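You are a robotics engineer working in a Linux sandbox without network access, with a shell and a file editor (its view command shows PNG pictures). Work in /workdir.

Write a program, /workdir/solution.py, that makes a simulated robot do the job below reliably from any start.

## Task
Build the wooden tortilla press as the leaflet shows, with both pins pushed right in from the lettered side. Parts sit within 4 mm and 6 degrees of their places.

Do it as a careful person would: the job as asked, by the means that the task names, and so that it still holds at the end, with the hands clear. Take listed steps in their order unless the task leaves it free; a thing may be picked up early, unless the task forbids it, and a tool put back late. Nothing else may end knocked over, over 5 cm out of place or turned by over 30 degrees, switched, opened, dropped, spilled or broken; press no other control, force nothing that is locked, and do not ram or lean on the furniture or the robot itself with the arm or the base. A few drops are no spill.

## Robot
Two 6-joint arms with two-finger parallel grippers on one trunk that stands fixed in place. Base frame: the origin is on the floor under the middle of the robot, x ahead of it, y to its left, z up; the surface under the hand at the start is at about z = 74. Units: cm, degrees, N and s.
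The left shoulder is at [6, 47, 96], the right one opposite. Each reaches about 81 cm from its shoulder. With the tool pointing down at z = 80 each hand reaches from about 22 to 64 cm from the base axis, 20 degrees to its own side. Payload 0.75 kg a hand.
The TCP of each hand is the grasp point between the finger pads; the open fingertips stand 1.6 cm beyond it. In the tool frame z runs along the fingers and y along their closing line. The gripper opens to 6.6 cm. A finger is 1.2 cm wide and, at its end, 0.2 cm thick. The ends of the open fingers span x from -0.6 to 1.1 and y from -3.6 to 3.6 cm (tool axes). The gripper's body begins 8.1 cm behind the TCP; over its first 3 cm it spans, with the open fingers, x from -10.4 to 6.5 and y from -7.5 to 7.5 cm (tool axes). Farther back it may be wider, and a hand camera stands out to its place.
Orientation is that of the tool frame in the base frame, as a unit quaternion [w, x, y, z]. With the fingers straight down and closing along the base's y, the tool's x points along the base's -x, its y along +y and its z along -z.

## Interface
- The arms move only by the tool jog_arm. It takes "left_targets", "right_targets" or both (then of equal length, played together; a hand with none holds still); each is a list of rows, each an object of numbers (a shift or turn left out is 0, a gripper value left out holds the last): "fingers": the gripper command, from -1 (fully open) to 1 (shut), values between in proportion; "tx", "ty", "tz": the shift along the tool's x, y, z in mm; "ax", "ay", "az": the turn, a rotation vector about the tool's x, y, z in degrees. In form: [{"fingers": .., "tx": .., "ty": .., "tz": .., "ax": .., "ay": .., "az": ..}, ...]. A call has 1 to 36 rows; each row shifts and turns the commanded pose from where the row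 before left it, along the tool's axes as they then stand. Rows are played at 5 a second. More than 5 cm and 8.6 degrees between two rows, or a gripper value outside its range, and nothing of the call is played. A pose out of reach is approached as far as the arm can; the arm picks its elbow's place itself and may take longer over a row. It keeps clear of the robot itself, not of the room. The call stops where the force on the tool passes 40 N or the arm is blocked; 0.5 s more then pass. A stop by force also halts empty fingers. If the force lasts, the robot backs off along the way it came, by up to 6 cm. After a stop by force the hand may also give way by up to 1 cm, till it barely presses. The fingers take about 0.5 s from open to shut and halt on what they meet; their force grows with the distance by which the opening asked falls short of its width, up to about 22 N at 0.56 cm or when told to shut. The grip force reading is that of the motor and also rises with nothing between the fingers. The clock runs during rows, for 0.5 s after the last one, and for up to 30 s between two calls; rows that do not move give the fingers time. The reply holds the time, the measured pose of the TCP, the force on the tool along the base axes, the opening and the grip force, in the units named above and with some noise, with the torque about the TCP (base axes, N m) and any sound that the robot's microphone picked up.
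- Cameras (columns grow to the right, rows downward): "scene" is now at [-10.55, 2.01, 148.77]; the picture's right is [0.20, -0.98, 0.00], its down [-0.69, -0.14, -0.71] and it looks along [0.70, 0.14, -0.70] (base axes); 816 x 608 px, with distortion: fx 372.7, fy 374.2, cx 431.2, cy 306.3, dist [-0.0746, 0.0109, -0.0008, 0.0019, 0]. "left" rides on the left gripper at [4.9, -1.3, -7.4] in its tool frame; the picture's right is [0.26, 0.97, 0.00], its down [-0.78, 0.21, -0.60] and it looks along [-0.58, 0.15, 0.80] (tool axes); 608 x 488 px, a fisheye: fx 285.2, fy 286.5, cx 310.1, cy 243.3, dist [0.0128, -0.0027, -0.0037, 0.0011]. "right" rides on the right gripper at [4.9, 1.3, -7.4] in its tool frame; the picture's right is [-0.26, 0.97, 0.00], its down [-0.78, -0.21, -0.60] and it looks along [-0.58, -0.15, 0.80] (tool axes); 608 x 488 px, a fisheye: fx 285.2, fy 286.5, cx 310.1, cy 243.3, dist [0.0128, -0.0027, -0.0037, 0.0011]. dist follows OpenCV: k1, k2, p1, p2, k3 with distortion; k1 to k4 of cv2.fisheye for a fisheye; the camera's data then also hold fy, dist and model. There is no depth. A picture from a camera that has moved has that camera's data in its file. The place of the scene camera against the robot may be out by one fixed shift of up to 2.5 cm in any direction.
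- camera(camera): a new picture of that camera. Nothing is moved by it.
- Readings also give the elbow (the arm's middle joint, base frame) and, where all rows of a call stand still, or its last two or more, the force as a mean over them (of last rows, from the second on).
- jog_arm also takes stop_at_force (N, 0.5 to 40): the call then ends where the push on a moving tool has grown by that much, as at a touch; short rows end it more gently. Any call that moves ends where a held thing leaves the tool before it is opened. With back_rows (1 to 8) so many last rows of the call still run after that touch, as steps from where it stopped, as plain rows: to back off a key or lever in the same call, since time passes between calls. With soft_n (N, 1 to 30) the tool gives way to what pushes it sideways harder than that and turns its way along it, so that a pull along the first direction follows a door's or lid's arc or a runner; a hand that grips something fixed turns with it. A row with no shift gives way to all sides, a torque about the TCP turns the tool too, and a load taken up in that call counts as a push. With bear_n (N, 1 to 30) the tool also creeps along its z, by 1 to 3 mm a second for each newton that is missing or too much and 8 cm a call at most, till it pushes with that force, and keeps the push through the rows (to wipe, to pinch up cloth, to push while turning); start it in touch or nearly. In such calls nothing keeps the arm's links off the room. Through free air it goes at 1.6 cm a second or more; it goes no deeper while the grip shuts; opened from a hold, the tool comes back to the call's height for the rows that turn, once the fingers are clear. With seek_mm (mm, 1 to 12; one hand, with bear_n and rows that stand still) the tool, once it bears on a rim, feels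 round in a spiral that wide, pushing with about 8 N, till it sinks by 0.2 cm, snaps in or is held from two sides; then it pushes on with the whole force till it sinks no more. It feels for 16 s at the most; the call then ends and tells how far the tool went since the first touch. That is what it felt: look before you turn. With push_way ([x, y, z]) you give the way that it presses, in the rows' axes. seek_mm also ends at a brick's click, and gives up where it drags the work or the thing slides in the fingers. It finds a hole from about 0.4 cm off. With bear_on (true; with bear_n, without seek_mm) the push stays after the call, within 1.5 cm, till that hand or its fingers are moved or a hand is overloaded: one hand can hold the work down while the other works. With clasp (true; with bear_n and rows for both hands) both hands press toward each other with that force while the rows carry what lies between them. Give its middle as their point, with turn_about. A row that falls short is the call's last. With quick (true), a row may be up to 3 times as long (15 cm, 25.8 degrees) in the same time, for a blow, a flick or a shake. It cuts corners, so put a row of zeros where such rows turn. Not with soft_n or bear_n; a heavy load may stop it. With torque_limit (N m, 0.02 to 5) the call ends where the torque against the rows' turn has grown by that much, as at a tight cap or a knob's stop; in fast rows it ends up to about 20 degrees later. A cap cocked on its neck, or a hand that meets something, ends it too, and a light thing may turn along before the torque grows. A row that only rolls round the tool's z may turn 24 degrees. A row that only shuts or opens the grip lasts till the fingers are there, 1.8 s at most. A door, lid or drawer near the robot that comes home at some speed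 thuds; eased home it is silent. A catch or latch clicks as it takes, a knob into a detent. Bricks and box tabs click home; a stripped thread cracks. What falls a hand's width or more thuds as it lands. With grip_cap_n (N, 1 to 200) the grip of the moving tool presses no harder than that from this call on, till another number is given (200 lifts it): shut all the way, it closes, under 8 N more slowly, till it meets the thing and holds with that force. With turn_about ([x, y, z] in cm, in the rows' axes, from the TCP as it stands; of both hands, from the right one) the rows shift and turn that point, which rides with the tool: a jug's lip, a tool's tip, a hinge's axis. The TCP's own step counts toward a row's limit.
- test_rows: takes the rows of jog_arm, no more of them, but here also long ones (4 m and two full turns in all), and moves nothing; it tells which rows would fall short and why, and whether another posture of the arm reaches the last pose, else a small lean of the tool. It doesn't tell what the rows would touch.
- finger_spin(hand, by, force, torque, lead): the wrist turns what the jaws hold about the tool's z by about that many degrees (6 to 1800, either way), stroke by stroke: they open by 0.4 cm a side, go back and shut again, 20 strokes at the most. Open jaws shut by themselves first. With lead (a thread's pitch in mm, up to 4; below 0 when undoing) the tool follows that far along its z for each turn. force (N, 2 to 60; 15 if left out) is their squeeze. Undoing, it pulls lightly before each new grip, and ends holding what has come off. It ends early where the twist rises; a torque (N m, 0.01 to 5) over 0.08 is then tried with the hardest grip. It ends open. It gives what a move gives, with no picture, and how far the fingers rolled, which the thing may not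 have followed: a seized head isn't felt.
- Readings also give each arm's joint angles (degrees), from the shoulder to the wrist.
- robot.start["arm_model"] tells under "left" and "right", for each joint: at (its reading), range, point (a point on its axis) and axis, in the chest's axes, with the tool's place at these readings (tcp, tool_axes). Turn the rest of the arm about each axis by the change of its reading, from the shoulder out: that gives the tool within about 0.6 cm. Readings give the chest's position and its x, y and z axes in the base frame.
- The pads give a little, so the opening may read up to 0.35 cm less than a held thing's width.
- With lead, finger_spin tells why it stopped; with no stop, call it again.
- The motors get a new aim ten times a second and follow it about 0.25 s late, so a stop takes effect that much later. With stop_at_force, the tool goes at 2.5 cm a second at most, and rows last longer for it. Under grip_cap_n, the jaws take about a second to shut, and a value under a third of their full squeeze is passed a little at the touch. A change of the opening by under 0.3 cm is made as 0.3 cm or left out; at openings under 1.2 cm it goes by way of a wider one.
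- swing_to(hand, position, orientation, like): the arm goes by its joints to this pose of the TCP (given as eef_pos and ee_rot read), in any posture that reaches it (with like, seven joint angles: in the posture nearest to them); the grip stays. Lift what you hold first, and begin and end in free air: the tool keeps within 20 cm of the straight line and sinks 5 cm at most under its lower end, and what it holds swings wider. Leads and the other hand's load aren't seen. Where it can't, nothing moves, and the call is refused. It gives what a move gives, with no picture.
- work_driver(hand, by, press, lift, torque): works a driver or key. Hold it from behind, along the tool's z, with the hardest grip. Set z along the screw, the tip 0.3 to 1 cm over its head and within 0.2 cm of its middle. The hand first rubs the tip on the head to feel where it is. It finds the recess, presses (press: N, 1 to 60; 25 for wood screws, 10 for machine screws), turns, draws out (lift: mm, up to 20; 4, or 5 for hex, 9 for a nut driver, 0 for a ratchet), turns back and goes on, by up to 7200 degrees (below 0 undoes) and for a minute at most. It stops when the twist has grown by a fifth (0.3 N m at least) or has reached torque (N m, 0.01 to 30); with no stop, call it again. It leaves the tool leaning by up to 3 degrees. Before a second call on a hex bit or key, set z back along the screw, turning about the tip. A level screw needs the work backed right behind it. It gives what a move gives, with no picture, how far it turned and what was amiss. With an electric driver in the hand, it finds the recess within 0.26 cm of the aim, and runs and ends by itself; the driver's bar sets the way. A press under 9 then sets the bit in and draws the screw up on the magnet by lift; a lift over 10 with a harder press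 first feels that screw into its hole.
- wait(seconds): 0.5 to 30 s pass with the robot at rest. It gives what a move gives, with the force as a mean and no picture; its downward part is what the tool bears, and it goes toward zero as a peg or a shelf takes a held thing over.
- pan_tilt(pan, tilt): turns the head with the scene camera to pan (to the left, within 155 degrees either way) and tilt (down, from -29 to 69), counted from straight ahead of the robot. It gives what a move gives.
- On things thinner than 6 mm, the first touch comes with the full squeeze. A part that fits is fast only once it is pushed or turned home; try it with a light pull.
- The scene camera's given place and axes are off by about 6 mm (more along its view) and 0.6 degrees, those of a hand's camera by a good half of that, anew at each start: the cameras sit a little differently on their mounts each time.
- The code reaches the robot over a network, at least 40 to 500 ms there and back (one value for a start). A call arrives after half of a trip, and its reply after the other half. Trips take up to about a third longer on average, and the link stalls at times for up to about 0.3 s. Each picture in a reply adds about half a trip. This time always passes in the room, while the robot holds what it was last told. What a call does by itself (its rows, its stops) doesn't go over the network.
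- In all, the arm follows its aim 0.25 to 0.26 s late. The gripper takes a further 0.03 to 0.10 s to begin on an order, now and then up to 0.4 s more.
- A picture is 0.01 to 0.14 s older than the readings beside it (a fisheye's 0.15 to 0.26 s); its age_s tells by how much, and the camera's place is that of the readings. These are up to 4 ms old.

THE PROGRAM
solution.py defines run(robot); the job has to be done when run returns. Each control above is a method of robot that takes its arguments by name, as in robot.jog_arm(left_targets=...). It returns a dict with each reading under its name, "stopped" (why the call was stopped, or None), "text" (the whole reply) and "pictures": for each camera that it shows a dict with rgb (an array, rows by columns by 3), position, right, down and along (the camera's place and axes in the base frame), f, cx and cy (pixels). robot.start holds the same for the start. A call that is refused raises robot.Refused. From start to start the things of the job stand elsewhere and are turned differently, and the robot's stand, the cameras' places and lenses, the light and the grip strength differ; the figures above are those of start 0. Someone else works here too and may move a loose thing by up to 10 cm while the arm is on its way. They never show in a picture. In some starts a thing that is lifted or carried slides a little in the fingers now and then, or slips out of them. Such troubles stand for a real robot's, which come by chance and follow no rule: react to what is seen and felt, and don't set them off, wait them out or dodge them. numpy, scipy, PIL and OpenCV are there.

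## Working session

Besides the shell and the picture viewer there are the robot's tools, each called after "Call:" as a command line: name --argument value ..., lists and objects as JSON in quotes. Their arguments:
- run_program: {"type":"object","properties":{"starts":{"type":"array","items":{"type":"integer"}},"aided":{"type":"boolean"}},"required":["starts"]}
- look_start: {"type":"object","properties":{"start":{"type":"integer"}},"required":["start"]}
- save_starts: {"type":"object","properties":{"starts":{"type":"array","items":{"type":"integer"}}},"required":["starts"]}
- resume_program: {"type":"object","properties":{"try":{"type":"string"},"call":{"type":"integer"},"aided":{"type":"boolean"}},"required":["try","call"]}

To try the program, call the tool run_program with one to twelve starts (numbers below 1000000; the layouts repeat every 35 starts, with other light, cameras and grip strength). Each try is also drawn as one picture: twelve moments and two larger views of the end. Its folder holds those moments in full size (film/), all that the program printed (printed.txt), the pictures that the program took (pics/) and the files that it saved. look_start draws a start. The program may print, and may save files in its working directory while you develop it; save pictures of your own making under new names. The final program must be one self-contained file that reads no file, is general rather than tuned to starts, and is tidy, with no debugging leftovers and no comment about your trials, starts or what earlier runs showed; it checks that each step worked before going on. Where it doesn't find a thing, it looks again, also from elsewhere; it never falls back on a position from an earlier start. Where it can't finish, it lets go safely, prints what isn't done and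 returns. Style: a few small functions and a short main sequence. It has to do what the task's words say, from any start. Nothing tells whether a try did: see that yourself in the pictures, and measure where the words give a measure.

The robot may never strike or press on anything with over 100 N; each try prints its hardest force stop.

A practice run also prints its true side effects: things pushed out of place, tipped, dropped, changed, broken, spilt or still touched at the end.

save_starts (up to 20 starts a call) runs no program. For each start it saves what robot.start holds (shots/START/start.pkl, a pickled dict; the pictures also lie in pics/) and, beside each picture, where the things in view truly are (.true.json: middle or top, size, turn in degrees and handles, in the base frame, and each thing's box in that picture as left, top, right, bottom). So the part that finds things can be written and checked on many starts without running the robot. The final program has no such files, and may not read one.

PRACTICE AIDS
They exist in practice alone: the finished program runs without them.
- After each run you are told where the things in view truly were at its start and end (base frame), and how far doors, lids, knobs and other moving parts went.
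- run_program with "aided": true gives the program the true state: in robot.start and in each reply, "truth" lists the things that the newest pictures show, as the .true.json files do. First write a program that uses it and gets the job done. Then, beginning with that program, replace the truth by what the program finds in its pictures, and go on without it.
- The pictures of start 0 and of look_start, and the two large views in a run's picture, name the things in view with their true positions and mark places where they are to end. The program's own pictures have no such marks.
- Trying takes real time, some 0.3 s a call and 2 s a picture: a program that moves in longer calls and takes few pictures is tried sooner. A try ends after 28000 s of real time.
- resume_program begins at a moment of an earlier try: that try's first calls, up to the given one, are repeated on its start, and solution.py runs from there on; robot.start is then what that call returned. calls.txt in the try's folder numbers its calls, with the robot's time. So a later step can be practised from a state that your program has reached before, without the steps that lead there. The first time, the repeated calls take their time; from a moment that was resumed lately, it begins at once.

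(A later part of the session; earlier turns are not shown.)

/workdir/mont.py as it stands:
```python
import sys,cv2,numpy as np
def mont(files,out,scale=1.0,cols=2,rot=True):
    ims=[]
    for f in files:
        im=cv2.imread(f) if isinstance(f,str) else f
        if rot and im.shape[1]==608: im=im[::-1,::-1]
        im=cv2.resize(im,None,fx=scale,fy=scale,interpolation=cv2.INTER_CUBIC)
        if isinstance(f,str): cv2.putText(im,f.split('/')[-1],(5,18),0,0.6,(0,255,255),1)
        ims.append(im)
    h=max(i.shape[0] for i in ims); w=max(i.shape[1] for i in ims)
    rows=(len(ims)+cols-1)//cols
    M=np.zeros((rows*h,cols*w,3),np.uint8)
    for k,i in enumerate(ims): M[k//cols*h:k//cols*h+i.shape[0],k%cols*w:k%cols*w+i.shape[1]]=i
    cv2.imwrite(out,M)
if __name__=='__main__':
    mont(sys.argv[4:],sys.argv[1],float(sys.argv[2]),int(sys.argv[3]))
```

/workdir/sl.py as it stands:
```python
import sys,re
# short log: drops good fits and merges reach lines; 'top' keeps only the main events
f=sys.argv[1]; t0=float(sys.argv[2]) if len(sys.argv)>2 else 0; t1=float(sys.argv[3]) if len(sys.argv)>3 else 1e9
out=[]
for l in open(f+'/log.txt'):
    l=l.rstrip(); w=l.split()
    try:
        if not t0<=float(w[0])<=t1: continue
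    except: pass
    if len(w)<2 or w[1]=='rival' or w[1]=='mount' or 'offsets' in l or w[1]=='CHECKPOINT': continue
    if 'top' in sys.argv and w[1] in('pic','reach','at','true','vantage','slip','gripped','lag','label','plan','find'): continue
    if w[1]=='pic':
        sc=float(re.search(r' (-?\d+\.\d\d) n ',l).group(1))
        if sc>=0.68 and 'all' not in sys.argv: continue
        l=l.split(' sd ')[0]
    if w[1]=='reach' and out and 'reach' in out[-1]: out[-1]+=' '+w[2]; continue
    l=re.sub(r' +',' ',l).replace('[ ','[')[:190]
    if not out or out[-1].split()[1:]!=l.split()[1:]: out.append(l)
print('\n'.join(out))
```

```bash
cd /workdir && python3 sl.py runs/022_start65 560 1030 | grep -v -E "reach|vantage|gripped" | cut -c1-230
```

```text
 561.4 pic 129 pin 0.54 n 67 e [0.08 0.01 0. -0.04 0.4 -1.84]
 561.4 SEATED pin 1 [-0.1 -2.94 -0.22] [-0. 0. -0.] base [40.91 3.94 -93.3 ]
 561.4 true pi -9.72 -5.62 6.30 (e -0.18 1.78 -0.02) y4 t93 | sh -9.84 -3.22 4.80 (e 0.02 0.09 0.06) y2 t0 | pl -1.90 0.00 5.40 (e 0.12 0.07 -0.00) y-0 t0 | sh -9.88 3.09 4.90 (e 0.06 0.12 -
 566.3 poke pin 1 [-0.1 -2.94 -0.22] ('left', array([-0.21, -12.27, -3.3 ]))
 573.0 pic 131 pin 0.56 n 71 e [1.13 0.18 0.21 0.01 0.05 0.21]
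 584.6 lag left [-1.12 -0.76 0.06 -0.31 1.22 0.24] F [-12.7 12.3 16.4] q [-56. 32. 100. 12. 45. -60.]
 584.6 at tap [0.3 -0.78 0.47] F [-13. 12. 16.]
 586.8 at tap [0.43 -0.63 0.43] F [-11. 10. 15.]
 589.0 at tap [0.47 -0.66 0.38] F [-10. 8. 12.]
 591.2 lag left [-0.98 -0.52 -0.19 -0.69 1.23 0.46] F [-12.6 10. 13.3] q [-53. 35. 94. 11. 47. -56.]
 591.2 at tap [0.43 -0.72 0.41] F [-13. 10. 13.]
 595.8 pic 132 plate 0.60 n 157 e [1.02 -0.01 -0.19 -1. -0.72 -2.83]
 595.8 pic 132 pin 0.64 n 49 e [-1.97 0.33 0.13 -0.01 0.03 0.16]
 595.8 SEATED pin 1 [-0. -0. -0.] [-0. 0. -0.] base [42.43 2.73 -96.84]
 595.8 true sh -9.94 -3.06 4.80 (e 0.13 -0.00 0.08) y1 t0 | pl -1.81 0.01 5.40 (e -0.02 0.10 -0.00) y-1 t0 | sh -9.90 3.28 4.80 (e 0.09 -0.04 0.05) y-1 t0
 601.0 label -1 1.51 0.48
 601.0 plan lever here 0.26 best 0.17 onward 1.08
 601.0 choose lever 0.25 right [53.11 -30.35 74. ] [2.29 0. 1.9 0. 15. 0. ] [-1.55 0. 8. 0. 0. 0. ]
 648.2 pic 138 pin 0.52 n 52 e [-0.88 -0.33 -0.4 -0.03 -0.12 0.1 ]
 648.2 true le -1.80 -0.09 14.40 (e 0.06 0.13 0.05) y0 t1 | ta 9.83 3.14 6.20 (e 0.04 0.05 0.07) y-1 t0 | ta 9.79 -3.19 6.20 (e 0.08 0.08 0.11) y0 t0
 648.2 at [-0.24 -0. 5.11] [-0.5 0.2 0. ] base [42.47 2.62 -96.6 ] [0.05 0.06] [0.05 0.05] F [1. 1. 1.]
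 651.8 pic 140 pin 0.62 n 52 e [-0.44 -0.34 -0.35 -0.03 -0.18 0.15]
 651.8 true le -1.70 -0.08 13.30 (e 0.12 0.21 0.00) y0 t1 | ta 9.83 3.14 6.20 (e 0.03 0.05 0.07) y-1 t0 | ta 9.79 -3.19 6.20 (e 0.09 0.08 0.12) y0 t0
 651.8 at [-0.08 0.1 3.97] [0.2 0.1 0.1] base [42.45 2.65 -96.6 ] [0.05 0.06] [0.05 0.05] F [8. 10. -3.]
 653.9 pic 142 pin 0.59 n 52 e [-0.32 -0.27 -0.39 -0.03 -0.18 0.16]
 653.9 true le -1.60 -0.07 13.20 (e 0.09 0.17 0.05) y0 t1 | ta 9.83 3.14 6.20 (e 0.03 0.05 0.08) y-1 t0 | ta 9.79 -3.19 6.20 (e 0.09 0.08 0.12) y0 t0
 653.9 at [-0.02 -0.03 3.92] [-0. 0.2 -0.4] base [42.45 2.68 -96.54] [0.05 0.06] [0.06 0.05] F [10. 13. -3.]
 656.9 true le -1.69 -0.18 11.70 (e 0.14 0.22 0.06) y0 t1 | ta 9.83 3.14 6.20 (e 0.03 0.04 0.07) y-1 t0 | ta 9.79 -3.19 6.20 (e 0.09 0.09 0.11) y0 t0
 656.9 at [-0.06 -0.01 2.4 ] [-0.1 0.3 0. ] base [42.47 2.71 -96.56] [0.05 0.05] [0.07 0.06] F [0. 0. 1.]
 660.1 true le -1.60 -0.07 10.10 (e 0.09 0.20 0.00) y0 t1 | ta 9.83 3.14 6.20 (e 0.01 0.03 0.07) y-1 t0 | ta 9.79 -3.19 6.20 (e 0.09 0.08 0.10) y0 t0
 660.1 at [-0.01 0.05 0.81] [-0. -0.1 -0.2] base [42.48 2.75 -96.59] [0.04 0.03] [0.07 0.06] F [2. 2. 1.]
 662.4 true le -1.71 0.02 9.30 (e 0.18 0.15 0.04) y0 t1 | ta 9.83 3.14 6.20 (e 0.03 0.03 0.06) y-1 t0 | ta 9.79 -3.19 6.20 (e 0.10 0.08 0.11) y0 t0
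 662.4 at [-0.06 0.05 0.05] [-0.2 -0. -0.3] base [42.48 2.78 -96.6 ] [0.06 0.04] [0.09 0.08] F [4. 4. 5.]
 668.1 SEATED lever [0.1 0.12 0. ] [-0. 0. -0.2] base [42.49 2.8 -96.62]
 668.1 true le -1.71 0.02 9.30 (e 0.26 0.10 0.00) y0 t0 | ta 9.83 3.14 6.20 (e 0.08 0.07 0.06) y-1 t0 | ta 9.79 -3.19 6.20 (e 0.10 0.06 0.11) y0 t0
 681.2 poke pin 1 [-0.1 -4.51 -0.11] ('left', array([-0.5 , -12.59, -6.62]))
 697.9 at tap [-0.2 0.27 0.08] F [-4. 5. 1.]
 700.1 at tap [-0.16 0.24 0.17] F [-3. 6. 1.]
 702.3 at tap [-0.19 0.29 0.11] F [-4. 5. 2.]
 704.5 at tap [-0.21 0.27 0.1 ] F [-4. 5. 2.]
 708.9 SEATED pin 1 [-0.11 -1.51 -0.06] [0. 0.1 -0.1] base [42.51 2.69 -96.55]
 708.9 true pi -9.90 -2.45 6.50 (e -0.00 0.04 -0.07) y0 t91 | sh -9.94 -3.06 4.80 (e 0.01 0.03 0.05) y0 t0 | pl -1.82 0.11 5.40 (e 0.04 0.05 -0.01) y-1 t0 | sh -9.90 3.28 4.80 (e 0.09 -0.07 
 713.6 poke pin 1 [-0.1 -1.51 -0.07] ('left', array([-0.47, -12.64, -6.55]))
 729.0 at tap [-0.31 0.5 -0.02] F [-4. 5. 0.]
 731.4 at tap [-0.21 0.33 0.03] F [-5. 5. 1.]
 733.6 at tap [-0.13 0.07 -0.07] F [-6. 6. 1.]
 738.4 SEATED pin 1 [-0.17 0.4 -0.05] [0. -0.1 0.2] base [42.48 2.65 -96.73]
 738.4 true pi -10.00 -0.55 6.40 (e 0.02 0.05 0.06) y-1 t90 | sh -9.92 -3.15 4.80 (e -0.00 0.14 0.04) y-1 t0 | pl -1.81 0.01 5.40 (e 0.03 0.16 -0.01) y-1 t0 | sh -9.89 3.18 4.80 (e 0.08 0.02
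 743.2 label -1 1.55 0.48
 743.2 choose pin 2 1.14 right [47.4 -13.68 76.2 ] [-1.01 -0.15 0.58 14.91 14.91 1.96] [9.8 -4.25 9.3 -11.77 -11.77 89.44]
 772.5 true pi 10.07 -11.61 9.00 (e 0.07 0.18 0.18) y-1 t91 | ta 9.80 -3.29 6.20 (e 0.08 0.19 0.12) y0 t0 | le -1.70 -0.08 9.30 (e 0.33 0.18 0.00) y0 t0 | ta 9.84 3.04 6.20 (e 0.08 0.19 0.07
 772.5 at [0.24 -10.62 -0.12] [0.5 0.1 -0.3] base [42.65 2.74 -96.77] [0.07 0.06] [0.18 0.12] [0.11 0.11] F [1. 1. 2.]
 777.6 true pi 9.75 -10.54 9.30 (e 0.19 0.20 0.06) y-1 t91 | ta 9.80 -3.29 6.20 (e 0.08 0.18 0.12) y0 t0 | le -1.70 -0.08 9.30 (e 0.33 0.18 0.00) y0 t0 | ta 9.84 3.04 6.20 (e 0.08 0.19 0.07)
 777.6 at [0.02 -9.52 0.06] [0.1 0. -0.1] base [42.58 2.78 -96.76] [0.07 0.05] [0.18 0.12] [0.11 0.11] F [-5. -7. 0.]
 780.0 true pi 9.69 -8.94 9.30 (e 0.11 0.05 0.04) y0 t90 | ta 9.70 -3.30 6.30 (e 0.14 0.18 0.01) y-1 t0 | le -1.70 -0.08 9.30 (e 0.36 0.20 0.00) y0 t0 | ta 9.84 3.04 6.20 (e 0.08 0.18 0.07) 
 780.0 at [-0.14 -8.06 0.03] [-0.2 0. 0.3] base [42.56 2.83 -96.66] [0. 0.03] [0.21 0.12] [0.1 0.09] F [-5. -7. 0.]
 782.4 true pi 9.76 -7.72 9.30 (e 0.12 0.05 0.03) y0 t90 | ta 9.79 -3.19 6.20 (e 0.05 0.11 0.11) y0 t0 | le -1.70 -0.08 9.30 (e 0.37 0.21 0.00) y0 t0 | ta 9.84 3.04 6.20 (e 0.05 0.17 0.07) y
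 782.4 at [-0.05 -6.87 -0.02] [-0.2 0.4 0.2] base [42.53 2.85 -96.61] [0.02 0.07] [0.22 0.14] [0.07 0.06] F [-5. -7. 1.]
 784.8 true pi 9.83 -6.51 9.30 (e 0.09 -0.02 0.04) y0 t90 | ta 9.79 -3.19 6.20 (e 0.04 0.11 0.11) y0 t0 | le -1.60 -0.07 9.30 (e 0.30 0.21 0.00) y0 t0 | ta 9.84 3.04 6.30 (e 0.04 0.18 -0.03)
 784.8 at [-0.03 -5.79 -0.01] [0. 0.5 0.3] base [42.51 2.84 -96.6 ] [0.01 0.07] [0.25 0.24] [0.07 0.09] F [-5. -7. -0.]
 789.9 SEATED pin 2 [0.01 -5.4 -0.22] [-0.5 -2. -0.1] base [42.49 2.84 -96.65]
 789.9 true pi 9.72 -6.42 9.10 (e 0.06 0.11 0.10) y-1 t92 | ta 9.79 -3.19 6.20 (e 0.00 0.12 0.12) y0 t0 | le -1.60 -0.07 9.30 (e 0.29 0.22 0.00) y0 t0 | ta 9.84 3.04 6.20 (e 0.01 0.20 0.09) 
 800.6 poke lever [0.24 0.15 0. ] ('right', array([21.59, -25.03, 81.38]))
 815.9 at tap [0.09 -0. -0.04] F [-7. -4. 1.]
 817.9 at tap [0.17 0.07 -0.02] F [-4. -5. 2.]
 822.3 SEATED lever [-0.17 0.09 0. ] [0. -0. 0.6] base [42.58 2.78 -96.89]
 822.3 true le -1.60 -0.07 9.30 (e -0.11 0.16 0.00) y0 t0 | ta 9.84 3.04 6.20 (e 0.06 0.21 0.07) y0 t0 | ta 9.79 -3.19 6.30 (e 0.03 0.12 0.00) y0 t0
 827.6 label -1 1.57 0.48
 827.6 poke pin 2 [0.01 -5.49 -0.12] ('right', array([-0.51, -12.43, -6.89]))
 844.2 at tap [0.03 -0.33 -0.01] F [-4. -6. 1.]
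 846.2 at tap [-0.1 -0.63 0.01] F [-6. -8. 2.]
 848.2 lag right [1.62 -0.19 0.16 0.63 0.52 0.16] F [-8. -6.8 2.8] q [66. 41. 79. -14. 56. 81.]
 848.2 at tap [-0.35 -1.47 0.05] F [-8. -7. 3.]
 850.4 at tap [-0.16 -0.82 0.02] F [-6. -6. 2.]
 854.4 pic 178 plate 0.58 n 123 e [-0. -0.02 -0.03 0.22 0.16 0.2 ]
 854.4 pic 178 pin 0.64 n 70 e [-1.07 0.08 -0.15 -0.01 -0.08 -0.6 ]
 854.4 SEATED pin 2 [0.03 -2.74 -0.15] [0. -0. 0.] base [43.6 2.91 -93.64]
 854.4 true pi 9.79 -5.29 9.20 (e 0.04 1.65 -0.05) y-2 t92 | ta 9.78 -3.09 6.20 (e 0.03 0.01 0.09) y-1 t0 | le -1.60 0.02 9.30 (e 0.01 0.11 0.00) y1 t0 | ta 9.84 3.32 6.30 (e 0.03 0.03 -0.03
 860.0 poke pin 2 [0.03 -2.74 -0.15] ('right', array([-19.25, 0.23, 175.3 ]))
 870.0 pic 180 plate 0.61 n 141 e [0.12 -0.23 0.07 0.17 0.15 -1.78]
 870.0 pic 180 plate 0.61 n 141 e [0.12 -0.23 0.07 0.17 0.15 -1.79]
 870.0 pic 180 pin 0.51 n 56 e [0.41 0.06 -0.08 -0.03 -0.1 0.58]
 878.9 lag right [1.39 -0.8 0.17 0.31 0.36 0.38] F [-7.7 -7.3 8. ] q [64. 41. 78. -14. 56. -103.]
 878.9 at tap [-0.53 -1.13 0.57] F [-8. -7. 8.]
 881.1 at tap [-0.22 -0.83 0.03] F [-5. -4. 4.]
 883.1 at tap [-0.29 -0.71 0.01] F [-5. -5. 2.]
 885.1 at tap [0.12 -0.2 -0.03] F [-4. -7. 2.]
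 889.2 pic 181 plate 0.65 n 176 e [0.23 -0.19 0.17 -0.7 -0.55 0.45]
 889.2 pic 181 plate 0.65 n 176 e [0.23 -0.19 0.17 -0.66 -0.48 0.49]
 889.2 pic 181 plate 0.65 n 176 e [0.23 -0.19 0.17 -0.63 -0.49 0.51]
 889.2 SEATED pin 2 [0.02 -4.3 -0.27] [-0. 0. -1.5] base [43.64 2.91 -93.73]
 889.2 true pi 9.99 -5.28 9.20 (e -0.08 0.08 -0.17) y-3 t92 | ta 9.98 -3.18 6.30 (e -0.02 0.11 -0.01) y0 t1 | le -1.19 -0.16 9.30 (e -0.10 0.20 -0.01) y1 t0 | ta 9.94 3.22 6.30 (e -0.05 0.09
 897.8 label -1 1.51 0.49
 897.8 poke lever [0.26 0.04 -0.01] ('right', array([40.93, -5.8 , 76.48]))
 914.0 at tap [0.06 -0.14 0.02] F [-8. -5. 2.]
 916.0 at tap [0.24 -0.03 -0.01] F [-8. -6. 1.]
 920.0 SEATED lever [-0.11 -0.01 0. ] [-0. -0. 1.1] base [43.63 2.9 -93.6 ]
 920.0 true le -1.59 -0.18 9.30 (e -0.07 0.18 0.00) y1 t0 | ta 9.94 3.22 6.30 (e -0.03 0.02 -0.02) y1 t1 | ta 9.97 -3.08 6.30 (e -0.08 0.03 -0.01) y0 t0
 925.3 poke pin 2 [0.18 -4.43 -0.08] ('right', array([-0.18, -12.46, -3.6 ]))
 932.5 pic 186 plate 0.62 n 121 e [0.03 0.01 -0. -0. 0.13 0.1 ]
 940.6 at tap [0.13 -0.15 0.14] F [-4. -7. 1.]
 942.6 at tap [-0.1 -0.65 0.08] F [-6. -7. 1.]
 944.6 lag right [1.41 -0.32 0.26 0.56 0.44 0.2 ] F [-8.7 -6.9 3. ] q [63. 41. 78. -13. 55. 74.]
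 944.6 at tap [-0.43 -1.27 0.11] F [-9. -7. 3.]
 946.8 lag right [1.95 -0.42 0.29 0.97 0.74 -0.04] F [-10.1 -6.9 5. ] q [62. 42. 77. -13. 56. 73.]
 946.8 at tap [-0.62 -1.82 0.15] F [-10. -7. 5.]
 951.1 pic 187 plate 0.53 n 120 e [0.04 -0.1 0. 0.51 0.33 -0.04]
 951.1 pic 187 short post 0.58 n 24 e [-0. -0.02 -0. 0.06 0.02 -0.28]
 951.1 SEATED pin 2 [0.11 -2.27 -0.15] [0. 0.1 0.6] base [43.7 2.89 -93.19]
 951.1 true pi 9.89 -3.39 9.20 (e -0.01 0.22 -0.06) y1 t91 | ta 9.98 -3.18 6.30 (e -0.12 0.15 -0.02) y0 t0 | le -1.50 0.02 9.30 (e -0.03 0.08 0.00) y2 t0 | ta 9.84 3.32 6.30 (e 0.00 0.09 -0.
 956.6 poke pin 2 [0.08 -2.27 -0.16] ('right', array([-0.07, -12.59, -3.21]))
 963.8 pic 189 plate 0.51 n 125 e [0.05 -0.14 -0.01 0.29 0.2 -0.05]
 973.0 at tap [0.1 -0.19 -0.01] F [-6. -7. 2.]
 975.0 at tap [0.15 -0.2 -0.02] F [-5. -7. 0.]
 977.0 at tap [0.21 0.03 -0.07] F [-4. -7. 2.]
 979.2 at tap [0.25 0.01 -0.05] F [-5. -7. 0.]
 983.2 pic 190 plate 0.49 n 166 e [0.07 -0.05 0.09 0.62 0.1 -0.04]
 983.2 SEATED pin 2 [0.01 0.58 -0.07] [0. -0. -0.] base [43.73 2.89 -93.33]
 983.2 true pi 9.94 -0.58 9.20 (e -0.13 0.26 0.03) y-0 t90 | ta 9.88 -3.09 6.20 (e -0.04 0.10 0.08) y0 t0 | le -1.50 0.02 9.30 (e 0.02 0.07 0.00) y2 t0 | ta 9.84 3.32 6.30 (e 0.03 -0.07 -0.0
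1017.0 pic 194 plate 0.66 n 118 e [-0.01 -0.02 -0. 0.08 0.07 -0.11]
1024.1 INSPECT short1 0.38 short2 0.44 tall1 0.39 tall2 0.32 plate 0.31 pin1 1.16 lever 0.60 pin2 1.17
1024.1 true sh -9.88 3.09 4.80 (e -0.01 0.17 -0.01) y0 t0 | sh -9.84 -3.22 4.80 (e -0.12 0.14 0.06) y-0 t0 | ta 9.95 3.13 6.20 (e -0.00 0.08 0.03) y1 t0 | ta 9.88 -3.09 6.20 (e 0.02 0.01 0.1
1029.8 real s 2322.54
```

```bash
cd /workdir && for s in 59 60 61 62 64 65 66 67 68 69 70; do echo "=== $s"; grep -E -A1 "SEATED pin" runs/022_start$s/log.txt | grep -v "^--" | awk '/SEATED/{printf "%s %s%s est", $1,$3,$4; match($0,/\[[^]]*\]/); printf " %s", substr($0,RSTART,RLENGTH); match($0,/base .*/); printf " %s", substr($0,RSTART)} /true/{ if ($3=="pi") print "  true",$4,$5,$6,$11,$12; else print "  true ?"}' | tr -s ' '; done
```

```text
=== 59
759.3 pin1 est [-0.03 -5.61 -0.34] base [ 40.85 1.02 -78.86] true -9.81 -6.45 6.30 y0 t93
800.3 pin1 est [-0.02 -3.04 -0.23] base [ 40.78 1.12 -78.97] true -9.92 -3.88 6.40 y1 t92
837.6 pin1 est [-0.05 0.31 -0.04] base [ 40.7 1.17 -79.03] true -9.88 -0.52 6.50 y0 t91
1202.5 pin2 est [ 0.04 -5.79 -0.33] base [ 40.55 1.51 -79.03] true 9.76 -6.89 9.10 y-1 t93
1244.8 pin2 est [ 0.04 -3.29 -0.27] base [ 41.18 1.8 -76.6 ] true 9.76 -4.41 9.20 y0 t92
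1285.9 pin2 est [ 0.04 0.17 -0.09] base [ 41.29 1.87 -75.68] true 9.85 -1.09 9.30 y0 t91
=== 60
594.1 pin1 est [ 0.03 -5.89 -0.4 ] base [ 41.03 0.81 -90.51] true -9.90 -6.70 6.30 y1 t93
629.9 pin1 est [ 0.17 -4.96 -0.36] base [ 42.43 0.17 -93.64] true -9.71 -5.89 6.30 y4 t93
659.5 pin1 est [ 0.22 -4.45 -0.28] base [ 43.68 -0.46 -97.17] true -9.73 -5.51 6.40 y5 t92
688.9 pin1 est [ 0.12 -3.76 -0.3 ] base [ 44.6 -0.96 -99.98] true -9.84 -4.68 6.40 y3 t92
725.6 pin1 est [-0. -0. -0.] base [ 45.69 -1.62 -103.86] true -9.87 -2.15 6.50 y1 t91
879.5 pin1 est [-0.14 0.32 -0. ] base [ 45.52 -1.65 -104.06] true -9.87 -0.50 6.50 y0 t91
934.1 pin2 est [ 0.26 -5.54 -0.31] base [ 45.49 -1.32 -104.46] true 9.77 -6.53 9.10 y-1 t93
996.9 pin2 est [ 0.1 -4.26 -0.26] base [ 46.58 -1.57 -101.65] true 9.80 -5.33 9.20 y0 t92
1025.7 pin2 est [ 0.06 -2.19 -0.1 ] base [ 46.6 -1.51 -101.28] true 9.83 -3.39 9.20 y0 t91
1055.6 pin2 est [-0.02 0.51 -0.04] base [ 46.66 -1.53 -101.19] true 9.80 -0.64 9.30 y-1 t91
=== 61
749.3 pin1 est [-0.19 -5.94 -0.41] base [ 41.21 2.3 -91.25] true -9.85 -6.93 6.20 y-0 t94
793.9 pin1 est [ 0.05 -3.35 -0.27] base [ 41.42 2.24 -92.09] true -9.72 -4.29 6.40 y2 t92
834.4 pin1 est [0. 0. 0.] base [ 43.14 1.37 -96.46] true -9.82 -2.69 6.40 y0 t91
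1021.6 pin1 est [-0.11 0.34 -0.02] base [ 43.22 1.46 -96.43] true -9.82 -0.57 6.50 y0 t91
1137.1 pin2 est [-0.03 -5.49 -0.23] base [ 43.24 1.46 -96.82] true 9.79 -6.40 9.10 y0 t93
1179.2 pin2 est [-0. -4.56 -0.2 ] base [ 44.38 1.76 -93.15] true 9.81 -5.47 9.20 y0 t92
1216.1 pin2 est [-0.06 -2.23 -0.09] base [ 44.39 1.75 -93.05] true 9.82 -3.26 9.20 y0 t91
1253.4 pin2 est [-0.11 0.46 -0.01] base [ 44.36 1.74 -93.09] true 9.79 -0.55 9.30 y0 t91
=== 62
569.9 pin1 est [-0.14 -5.43 -0.29] base [ 40.8 6.25 -84.83] true -9.78 -6.27 6.30 y-1 t93
611.4 pin1 est [ 0.01 -2.77 -0.17] base [ 40.77 6.38 -84.76] true -9.86 -3.65 6.40 y1 t92
642.3 pin1 est [-0.07 0.34 -0.04] base [ 40.79 6.42 -84.88] true -9.88 -0.54 6.50 y0 t91
883.1 pin2 est [ 0.17 -5.38 -0.2 ] base [ 40.23 6.36 -84.96] true 9.88 -6.39 9.10 y0 t93
956.2 pin2 est [ 0.11 -4.58 -0.19] base [ 41.74 6.9 -81.48] true 9.83 -5.71 9.20 y-1 t92
988.5 pin2 est [ 0.04 -1.75 -0.1 ] base [ 41.74 6.9 -81.31] true 9.76 -2.96 9.30 y0 t91
1022.7 pin2 est [ 0.03 0.39 -0.02] base [ 41.79 6.89 -81.34] true 9.80 -0.74 9.30 y-1 t91
=== 64
606.1 pin1 est [-0.62 -5.62 -0.41] base [ 41.72 0.63 -86.41] true -10.09 -6.61 6.30 y-4 t93
644.0 pin1 est [-0.11 -3.09 -0.14] base [ 41.48 0.84 -86.23] true -9.81 -4.13 6.40 y0 t92
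676.5 pin1 est [-0.02 0.28 -0.01] base [ 41.48 0.86 -86.26] true -9.77 -0.72 6.50 y1 t91
812.3 pin2 est [ 0.06 -5.62 -0.23] base [ 41.31 1.2 -86.27] true 9.86 -6.60 9.10 y0 t93
933.5 pin2 est [-0.04 -2.94 -0.13] base [ 41.45 0.82 -86.34] true 9.85 -4.00 9.20 y0 t92
965.7 pin2 est [-0.05 -1.03 -0.03] base [ 41.92 1.13 -84.25] true 9.90 -2.22 9.30 y-1 t91
1022.6 pin2 est [ 0.03 0.47 -0.01] base [ 42.08 1.24 -84.23] true 9.89 -0.71 9.30 y0 t91
=== 65
520.9 pin1 est [-0.19 -5.87 -0.38] base [ 39.71 4.32 -89.88] true -9.92 -6.63 6.20 y-1 t94
561.4 pin1 est [-0.1 -2.94 -0.22] base [ 40.91 3.94 -93.3 ] true -9.72 -5.62 6.30 y4 t93
595.8 pin1 est [-0. -0. -0.] base [ 42.43 2.73 -96.84] true ?
708.9 pin1 est [-0.11 -1.51 -0.06] base [ 42.51 2.69 -96.55] true -9.90 -2.45 6.50 y0 t91
738.4 pin1 est [-0.17 0.4 -0.05] base [ 42.48 2.65 -96.73] true -10.00 -0.55 6.40 y-1 t90
789.9 pin2 est [ 0.01 -5.4 -0.22] base [ 42.49 2.84 -96.65] true 9.72 -6.42 9.10 y-1 t92
854.4 pin2 est [ 0.03 -2.74 -0.15] base [ 43.6 2.91 -93.64] true 9.79 -5.29 9.20 y-2 t92
889.2 pin2 est [ 0.02 -4.3 -0.27] base [ 43.64 2.91 -93.73] true 9.99 -5.28 9.20 y-3 t92
951.1 pin2 est [ 0.11 -2.27 -0.15] base [ 43.7 2.89 -93.19] true 9.89 -3.39 9.20 y1 t91
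983.2 pin2 est [ 0.01 0.58 -0.07] base [ 43.73 2.89 -93.33] true 9.94 -0.58 9.20 y-0 t90
=== 66
644.7 pin1 est [-0.06 -5.82 -0.34] base [ 41.6 6.35 -76.82] true -9.85 -6.65 6.30 y1 t93
688.0 pin1 est [-0.06 -3. -0.2 ] base [ 41.47 6.46 -76.66] true -9.83 -3.89 6.40 y1 t92
727.2 pin1 est [-0.17 0.41 -0.16] base [ 41.44 6.47 -76.66] true -9.89 -0.59 6.50 y0 t90
999.4 pin2 est [ 0.12 -5.6 -0.14] base [ 41.49 6.38 -76.96] true 9.87 -6.59 9.10 y0 t93
1084.2 pin2 est [ 0.06 -2.47 -0.18] base [ 41.38 6.61 -76.78] true 9.77 -3.49 9.20 y1 t91
1124.6 pin2 est [ 0.01 0.39 -0.08] base [ 41.3 6.47 -76.75] true 9.79 -0.72 9.30 y0 t91
=== 67
680.4 pin1 est [-0.03 -5.68 -0.34] base [ 42.56 0.48 -80.84] true -9.75 -6.56 6.30 y1 t93
727.0 pin1 est [-0.02 -2.84 -0.2 ] base [ 43.73 0.23 -84.16] true -9.75 -5.71 6.30 y1 t93
763.4 pin1 est [0.15 0.16 0.13] base [ 43.74 0.29 -84.25] true ?
963.2 pin2 est [ 0.09 -5.54 -0.19] base [ 43.8 0.43 -84.36] true 9.88 -6.47 9.10 y0 t93
1034.7 pin2 est [ 0.04 -2.77 -0.18] base [ 43.74 0.41 -84.5 ] true 9.86 -3.75 9.20 y0 t91
1070.8 pin2 est [-0.01 0.5 -0.08] base [ 43.7 0.35 -84.62] true 9.88 -0.74 9.20 y-1 t90
=== 68
797.7 pin1 est [-0.52 -5.94 -0.41] base [ 39.19 6.35 -82.64] true -10.24 -6.74 6.20 y-1 t94
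855.5 pin1 est [-0.21 -2.57 -0.23] base [ 39.08 6.51 -82.58] true -9.99 -3.54 6.40 y0 t92
892.2 pin1 est [-0.23 0.41 -0.16] base [ 39.06 6.48 -82.53] true -9.97 -0.52 6.50 y-1 t91
1080.7 pin2 est [ 0.23 -5.59 -0.33] base [ 38.9 6.34 -82.7 ] true 9.99 -6.55 9.10 y3 t93
1188.5 pin2 est [ 0.12 -2.07 -0.09] base [ 38.9 6.47 -82.74] true 9.85 -3.20 9.20 y1 t91
1227.3 pin2 est [ 0. 0.26 -0. ] base [ 38.88 6.44 -82.73] true 9.79 -0.77 9.30 y0 t91
=== 69
607.1 pin1 est [-0.16 -6.04 -0.44] base [ 39.01 3.14 -98.89] true -9.84 -6.92 6.30 y0 t93
647.2 pin1 est [-0.09 -3.02 -0.25] base [ 39.19 3.09 -100.13] true -9.81 -5.07 6.40 y3 t92
679.9 pin1 est [-0. -0. -0.] base [ 43.68 0.92 -110.08] true ?
824.5 pin1 est [-0.11 -1.71 -0.09] base [ 41.36 0.8 -107.58] true -9.82 -2.77 6.40 y1 t91
851.8 pin1 est [-0.16 0.34 -0.05] base [ 41.32 0.71 -107.73] true -9.87 -0.68 6.40 y0 t90
906.3 pin2 est [ 0.14 -5.64 -0.26] base [ 41.15 0.94 -107.56] true 9.91 -6.56 9.10 y-1 t93
948.3 pin2 est [ 0.13 -2.73 -0.25] base [ 41.31 0.79 -107.89] true 9.87 -3.52 9.20 y0 t91
983.3 pin2 est [0.04 0.37 0.01] base [ 41.35 0.8 -107.76] true 9.86 -0.58 9.30 y0 t90
=== 70
636.2 pin1 est [-0.05 -5.54 -0.39] base [ 38.74 2.81 -95.64] true -9.88 -6.47 6.30 y2 t93
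671.1 pin1 est [-0.06 -3.06 -0.25] base [ 38.82 2.92 -95.71] true -9.93 -4.06 6.40 y1 t92
705.7 pin1 est [-0.12 0.14 -0.08] base [ 38.83 3.01 -95.95] true -9.88 -0.74 6.50 y0 t91
```

```bash
cd /workdir && python3 sl.py runs/022_start65 500 562 all | grep -v -E "reach|vantage|gripped" | grep -E "pin|at |true|TROUBLE|CAUGHT" | cut -c1-200 | tail -42
```

```text
 500.9 pic 114 pin 0.88 n 92 e [-0.1 0.02 0.11 -0.05 0.57 -0.08]
 500.9 true pi -9.88 -10.33 6.60 (e -0.04 -0.08 0.09) y0 t90 | sh -9.85 -3.03 4.80 (e 0.02 -0.06 0.07) y0 t0 | pl -1.70 0.03 5.40 (e 0.01 -0.08 -0.00) y0 t0 | sh -9.84 3.27 4.80 (e 0.01 -0.0
 500.9 at [-0.12 -9.5 0.15] [0.1 0.5 -0.2] base [39.75 4.25 -89.98] [-0.03 0.05] [0.01 -0.07] [-0.03 0.07] F [1. 3. 1.]
 505.8 pic 116 pin 0.88 n 91 e [-0.05 0.01 0.04 -0.06 0.27 -0.05]
 505.8 true pi -9.78 -10.33 6.50 (e -0.02 -0.06 0.17) y0 t90 | sh -9.85 -3.03 4.80 (e 0.01 -0.06 0.07) y0 t0 | pl -1.70 0.03 5.40 (e 0.01 -0.08 -0.00) y0 t0 | sh -9.84 3.27 4.80 (e 0.02 -0.0
 505.8 at [-0.02 -9.48 0.16] [-0.1 0.3 0.1] base [39.73 4.29 -89.96] [-0.03 0.05] [0.01 -0.07] [-0.02 0.07] F [-0. 1. 1.]
 507.6 pic 118 pin 0.88 n 91 e [-0.04 0.01 0.01 -0.01 -0.08 -0.02]
 507.6 true pi -9.68 -10.33 6.40 (e -0.06 -0.07 0.11) y0 t90 | sh -9.85 -3.03 4.80 (e 0.01 -0.06 0.07) y0 t0 | pl -1.70 0.03 5.40 (e 0.01 -0.09 -0.00) y0 t0 | sh -9.84 3.27 4.80 (e 0.03 -0.0
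 507.6 at [0.07 -9.49 0.01] [-0. 0. 0.1] base [39.72 4.29 -89.94] [-0.03 0.04] [0.01 -0.07] [-0.01 0.06] F [1. 2. 2.]
 510.3 pic 120 pin 0.89 n 80 e [-0.03 0. 0.03 -0.04 0.28 -0.01]
 510.3 true pi -9.86 -8.83 6.40 (e -0.01 -0.11 0.10) y0 t91 | sh -9.85 -3.03 4.80 (e 0.01 -0.07 0.06) y0 t0 | pl -1.70 0.03 5.40 (e 0.01 -0.09 -0.00) y0 t0 | sh -9.84 3.27 4.80 (e 0.05 -0.07
 510.3 at [-0.06 -8.01 0.01] [0. -0. 0.1] base [39.72 4.3 -89.87] [-0.02 0.02] [0.01 -0.07] [0.01 0.05] F [-4. -11. 2.]
 512.9 pic 122 pin 0.89 n 72 e [-0.01 -0. 0.02 0.01 0.18 -0.03]
 512.9 true pi -9.84 -7.83 6.40 (e -0.08 -0.15 0.10) y0 t90 | sh -9.85 -3.03 4.80 (e -0.03 -0.08 0.06) y0 t0 | pl -1.70 0.03 5.40 (e 0.02 -0.11 -0.00) y0 t0 | sh -9.84 3.27 4.80 (e 0.07 -0.0
 512.9 at [-0.13 -7.05 -0.05] [0.2 0.6 0.1] base [39.73 4.31 -89.8 ] [-0.07 0.02] [0.02 -0.08] [0.03 0.05] F [-5. -11. 2.]
 515.6 pic 124 pin 0.86 n 62 e [0.03 -0.01 -0. 0.01 0.11 0. ]
 515.6 true pi -9.82 -6.63 6.40 (e -0.04 -0.16 0.07) y0 t91 | sh -9.85 -3.03 4.80 (e -0.04 -0.08 0.07) y0 t0 | pl -1.70 0.03 5.40 (e 0.01 -0.11 -0.00) y0 t0 | sh -9.84 3.27 4.80 (e 0.07 -0.0
 515.6 at [-0.08 -5.86 -0.07] [0.1 0.6 0.3] base [39.73 4.32 -89.81] [-0.08 0.02] [0.01 -0.08] [0.03 0.05] F [-5. -11. 2.]
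 520.9 pic 126 pin 0.92 n 89 e [-0.07 -0.18 -0.42 0.02 -3.17 0.94]
 520.9 pic 125 pin 0.81 n 78 e [0.13 0.12 -0.07 -0.52 -0.1 -0.2 ]
 520.9 SEATED pin 1 [-0.19 -5.87 -0.38] [-0.5 -3.2 0.7] base [39.71 4.32 -89.88]
 520.9 true pi -9.92 -6.63 6.20 (e -0.02 -0.15 0.10) y-1 t94 | sh -9.85 -3.03 4.80 (e 0.00 -0.09 0.06) y0 t0 | pl -1.70 0.03 5.40 (e 0.02 -0.11 -0.00) y0 t0 | sh -9.84 3.27 4.80 (e 0.06 -0.0
 533.1 pic 127 pin rest 0.93 n 119 e [0.02 0.01 -0.01 -0.01 -0.01 -0.07]
 533.1 pic 127 pin 0.95 n 124 e [0.02 0.01 -0.01 0. 0.01 0.06]
 533.1 poke pin 1 [-0.14 -5.88 -0.2 ] ('left', array([0.14, -12.26, 0.1 ]))
 539.8 pic 128 pin 0.87 n 94 e [0.04 -0.01 -0.03 0.37 -0.11 -0.19]
 550.7 at tap [0.31 -0.29 -0.04] F [-6. 5. 2.]
 552.9 at tap [0.34 -0.66 -0.03] F [-7. 5. 2.]
 554.9 at tap [0.32 -0.66 -0.12] F [-9. 7. 5.]
 556.9 at tap [0.26 -0.66 -0.17] F [-10. 8. 5.]
 561.4 pic 129 pin 0.54 n 67 e [0.08 0.01 0. -0.04 0.4 -1.84]
 561.4 SEATED pin 1 [-0.1 -2.94 -0.22] [-0. 0. -0.] base [40.91 3.94 -93.3 ]
 561.4 true pi -9.72 -5.62 6.30 (e -0.18 1.78 -0.02) y4 t93 | sh -9.84 -3.22 4.80 (e 0.02 0.09 0.06) y2 t0 | pl -1.90 0.00 5.40 (e 0.12 0.07 -0.00) y-0 t0 | sh -9.88 3.09 4.90 (e 0.06 0.12 -
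```

```bash
cd /workdir && grep -E "pic 1(6[0-9]|7[0-5]|9[2-6]) lever" runs/022_start65/log.txt | cut -c1-150; ls runs/022_start65/pics | tail -12; cat m.sh
```

```text
 772.5       pic 162 lever 0.87 n 168 e [ 0.06  0.06 -0.   -0.03 -0.07 -0.11] sd [0.03 0.02 0.03 0.19 0.12 0.09]
 777.6       pic 164 lever 0.88 n 161 e [-0.04 -0.08 -0.01 -0.02  0.07 -0.02] sd [0.02 0.01 0.02 0.14 0.1  0.09]
 780.0       pic 166 lever 0.87 n 156 e [-0.   -0.01 -0.02  0.01  0.09  0.07] sd [0.02 0.01 0.02 0.13 0.09 0.09]
 782.4       pic 168 lever 0.87 n 150 e [ 0.02 -0.   -0.01  0.01  0.09  0.08] sd [0.03 0.01 0.02 0.13 0.09 0.09]
 784.8       pic 170 lever 0.88 n 149 e [ 0.07  0.01 -0.01  0.02  0.09  0.46] sd [0.02 0.01 0.02 0.13 0.09 0.09]
 789.9       pic 172 lever 0.87 n 149 e [ 0.02 -0.01 -0.    0.02  0.1   0.07] sd [0.02 0.01 0.02 0.13 0.09 0.09]
 807.6       pic 174 lever 0.81 n 171 e [-0.21 -0.06  0.    0.06 -0.29  0.09] sd [0.03 0.01 0.03 0.18 0.11 0.07]
 822.3       pic 175 lever 0.83 n 166 e [-0.18  0.04 -0.06  0.03 -0.24  0.71] sd [0.04 0.01 0.03 0.23 0.13 0.07]
 996.8       pic 192 lever 0.88 n 139 e [ 0.13  0.17 -0.07 -0.19  0.   -0.78] sd [0.04 0.05 0.03 0.17 0.15 0.28]
1005.6       pic 193 lever 0.86 n 203 e [-0.05 -0.08  0.14 -0.07  0.02 -0.46] sd [0.05 0.02 0.04 0.21 0.14 0.09]
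1017.0       pic 194 lever 0.88 n 126 e [ 0.02  0.08 -0.01 -0.22 -0.08  0.04] sd [0.04 0.04 0.03 0.16 0.14 0.2 ]
1024.1       pic 195 lever 0.83 n 174 e [-0.08 -0.09  0.02  0.09 -0.12  0.32] sd [0.03 0.02 0.03 0.17 0.1  0.09]
658_scene.json
658_scene.png
661_left.json
661_left.png
664_left.json
664_left.png
668_right.json
668_right.png
671_right.json
671_right.png
674_scene.json
674_scene.png
#!/bin/bash
# m.sh RUN n n n ... -> tmp/v.jpg
r=$1; shift; fs=""; for n in "$@"; do fs="$fs runs/$r/d/$(printf %03d $n).jpg"; done
python3 mont.py tmp/v.jpg ${SC:-0.6} ${COLS:-2} $fs
```

```bash
cd /workdir && SC=0.75 COLS=2 ./m.sh 022_start65 168 192 193 195
```

```text
(no output)
```

View /workdir/tmp/v.jpg

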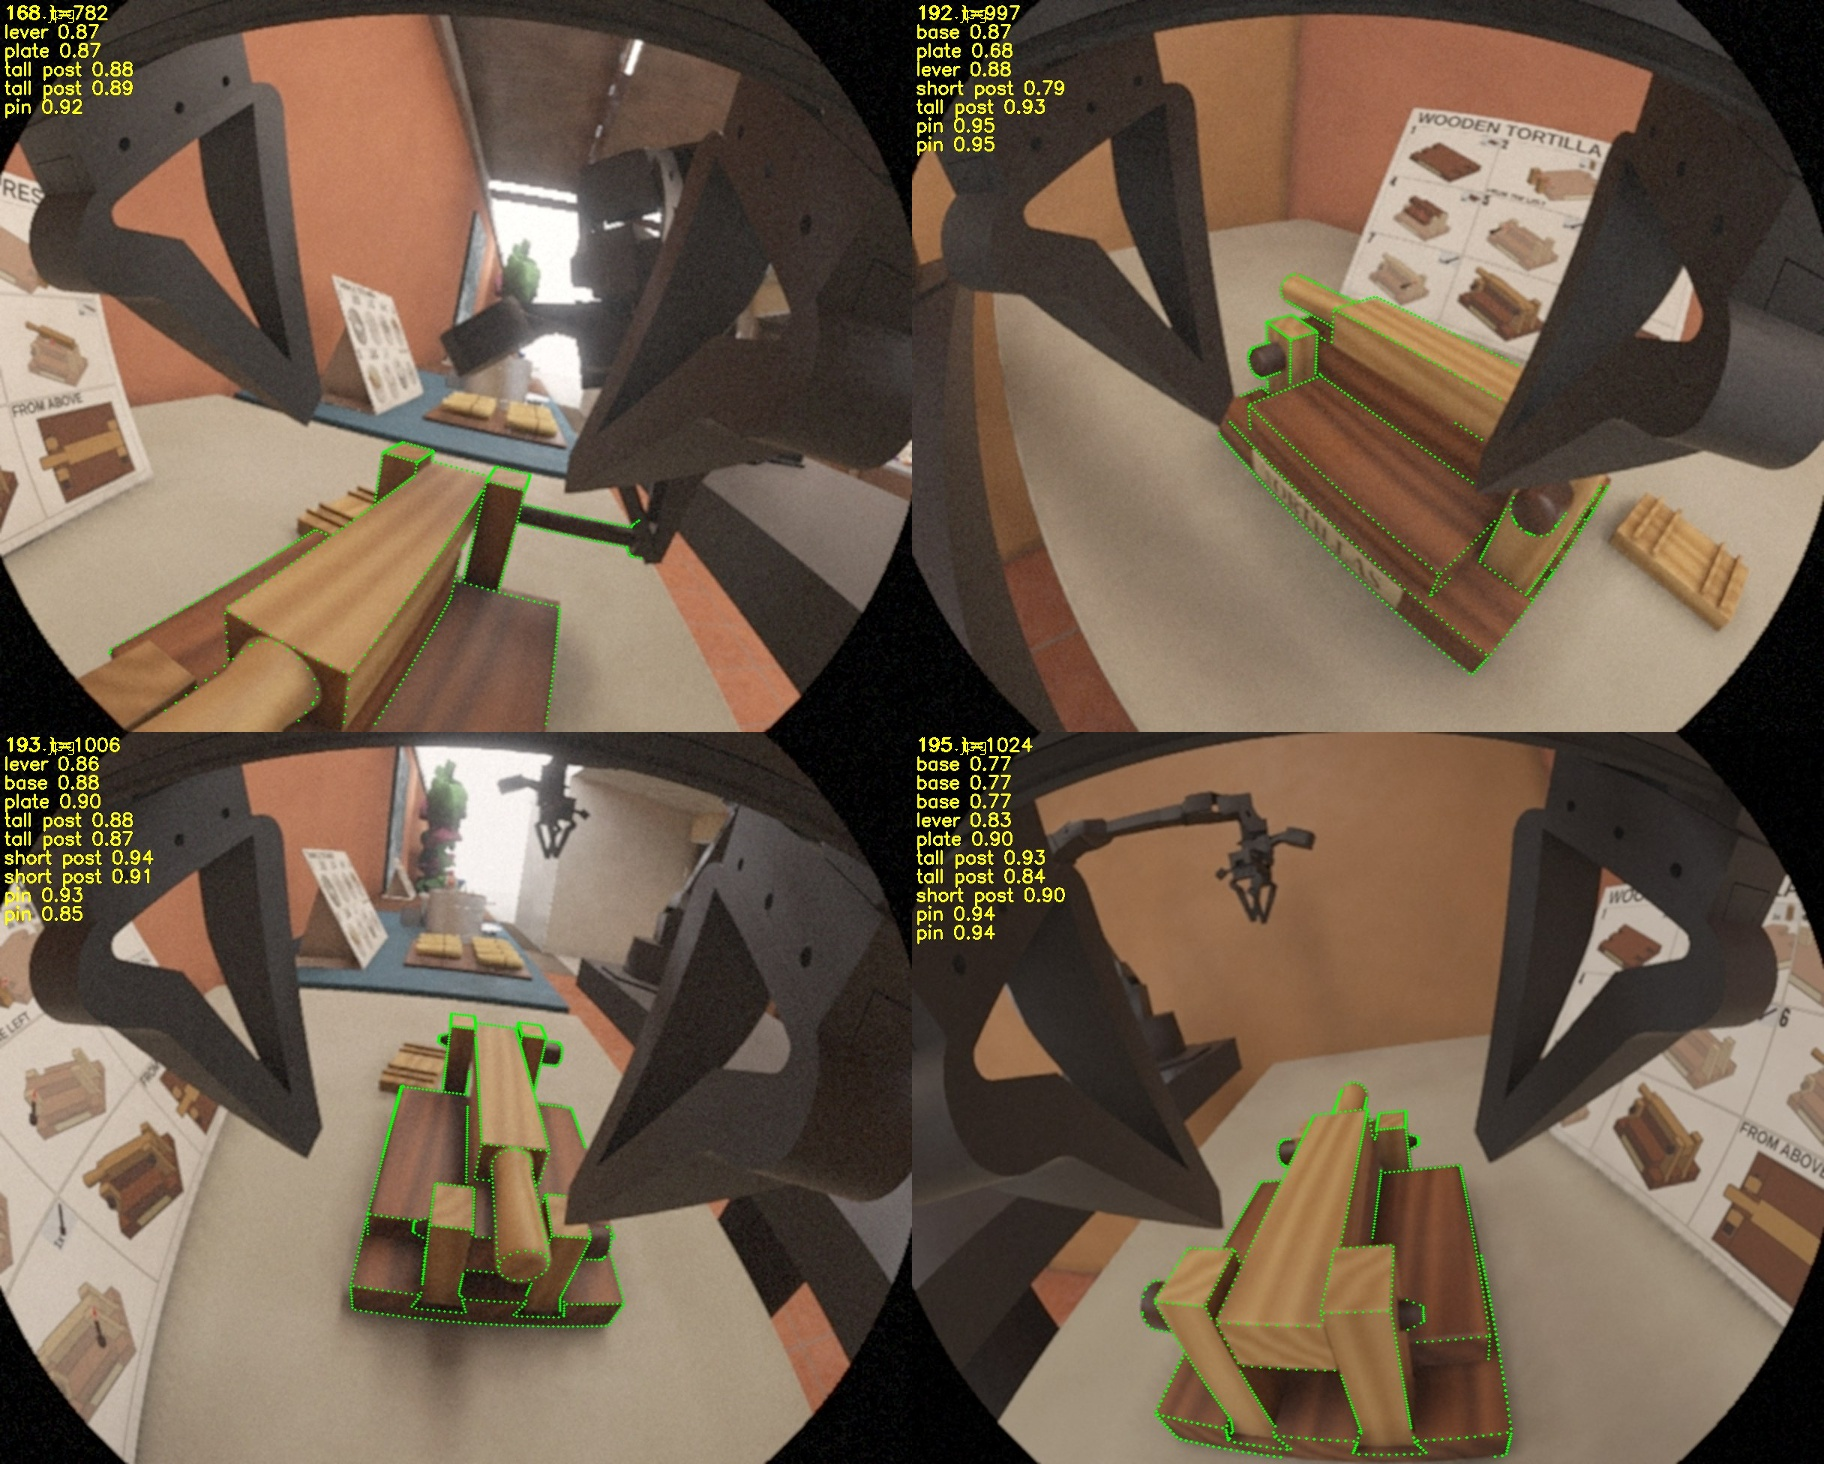

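```bash
cd /workdir && ls runs/022_start65 | head -20; cat runs/022_start65/pics/671_right.json | head -c 900; echo; tail -5 runs/022_start65/log.txt | cut -c1-700; ls runs/022_start65/d/*.pkl | tail -8; tail -3 runs/022_start65/calls.txt | cut -c1-300; ls tmp/ck | grep ^65_ | tail -3
```

```text
calls.txt
d
film
film.png
log.txt
pics
printed.txt
solution.py
{"position": [47.21, -17.35, 94.95], "right": [-0.9845, -0.0066, 0.1753], "down": [0.1614, 0.357, 0.9201], "along": [-0.0687, 0.9341, -0.3503], "f": 285.2, "cx": 310.1, "cy": 243.3, "fy": 286.5, "dist": [0.0128, -0.0027, -0.0037, 0.0011], "model": "fisheye", "age_s": 0.22}
1029.8 CHECKPOINT
1029.8       pic 196 pin rest 0.93 n 137 e [-0.01 -0.03 -0.04 -0.03 -0.01 -0.02] sd [0.04 0.15 0.18 0.2  0.21 0.44]
1029.8 left offsets [-0.97  0.1  -0.15  1.82 -3.2  -2.66] [0.06 0.09 0.13 0.05 0.08 0.31] bias [-0.19 -0.1  -0.51  0.42  0.08 -0.09 -0.48  0.36 -0.18  0.01 -0.03 -0.62]
1029.8 right offsets [-0.91  0.41 -0.77  0.71  0.54 -3.57] [0.05 0.1  0.15 0.05 0.09 0.31] bias [ 0.03  0.07 -0.13  0.2  -0.21  0.1   0.03  0.3  -0.04  0.04 -0.16 -0.22]
1029.8 real s 2322.54
runs/022_start65/d/190_3.pkl
runs/022_start65/d/190_4.pkl
runs/022_start65/d/192_2.pkl
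runs/022_start65/d/192_4.pkl
runs/022_start65/d/194_3.pkl
runs/022_start65/d/195_1.pkl
runs/022_start65/d/195_2.pkl
runs/022_start65/d/195_3.pkl
629 1029.8 s jog_arm
630 1030.9 s pan_tilt
631 1031.0 s camera
65_925.3.pkl
65_956.6.pkl
65_988.6.pkl
```

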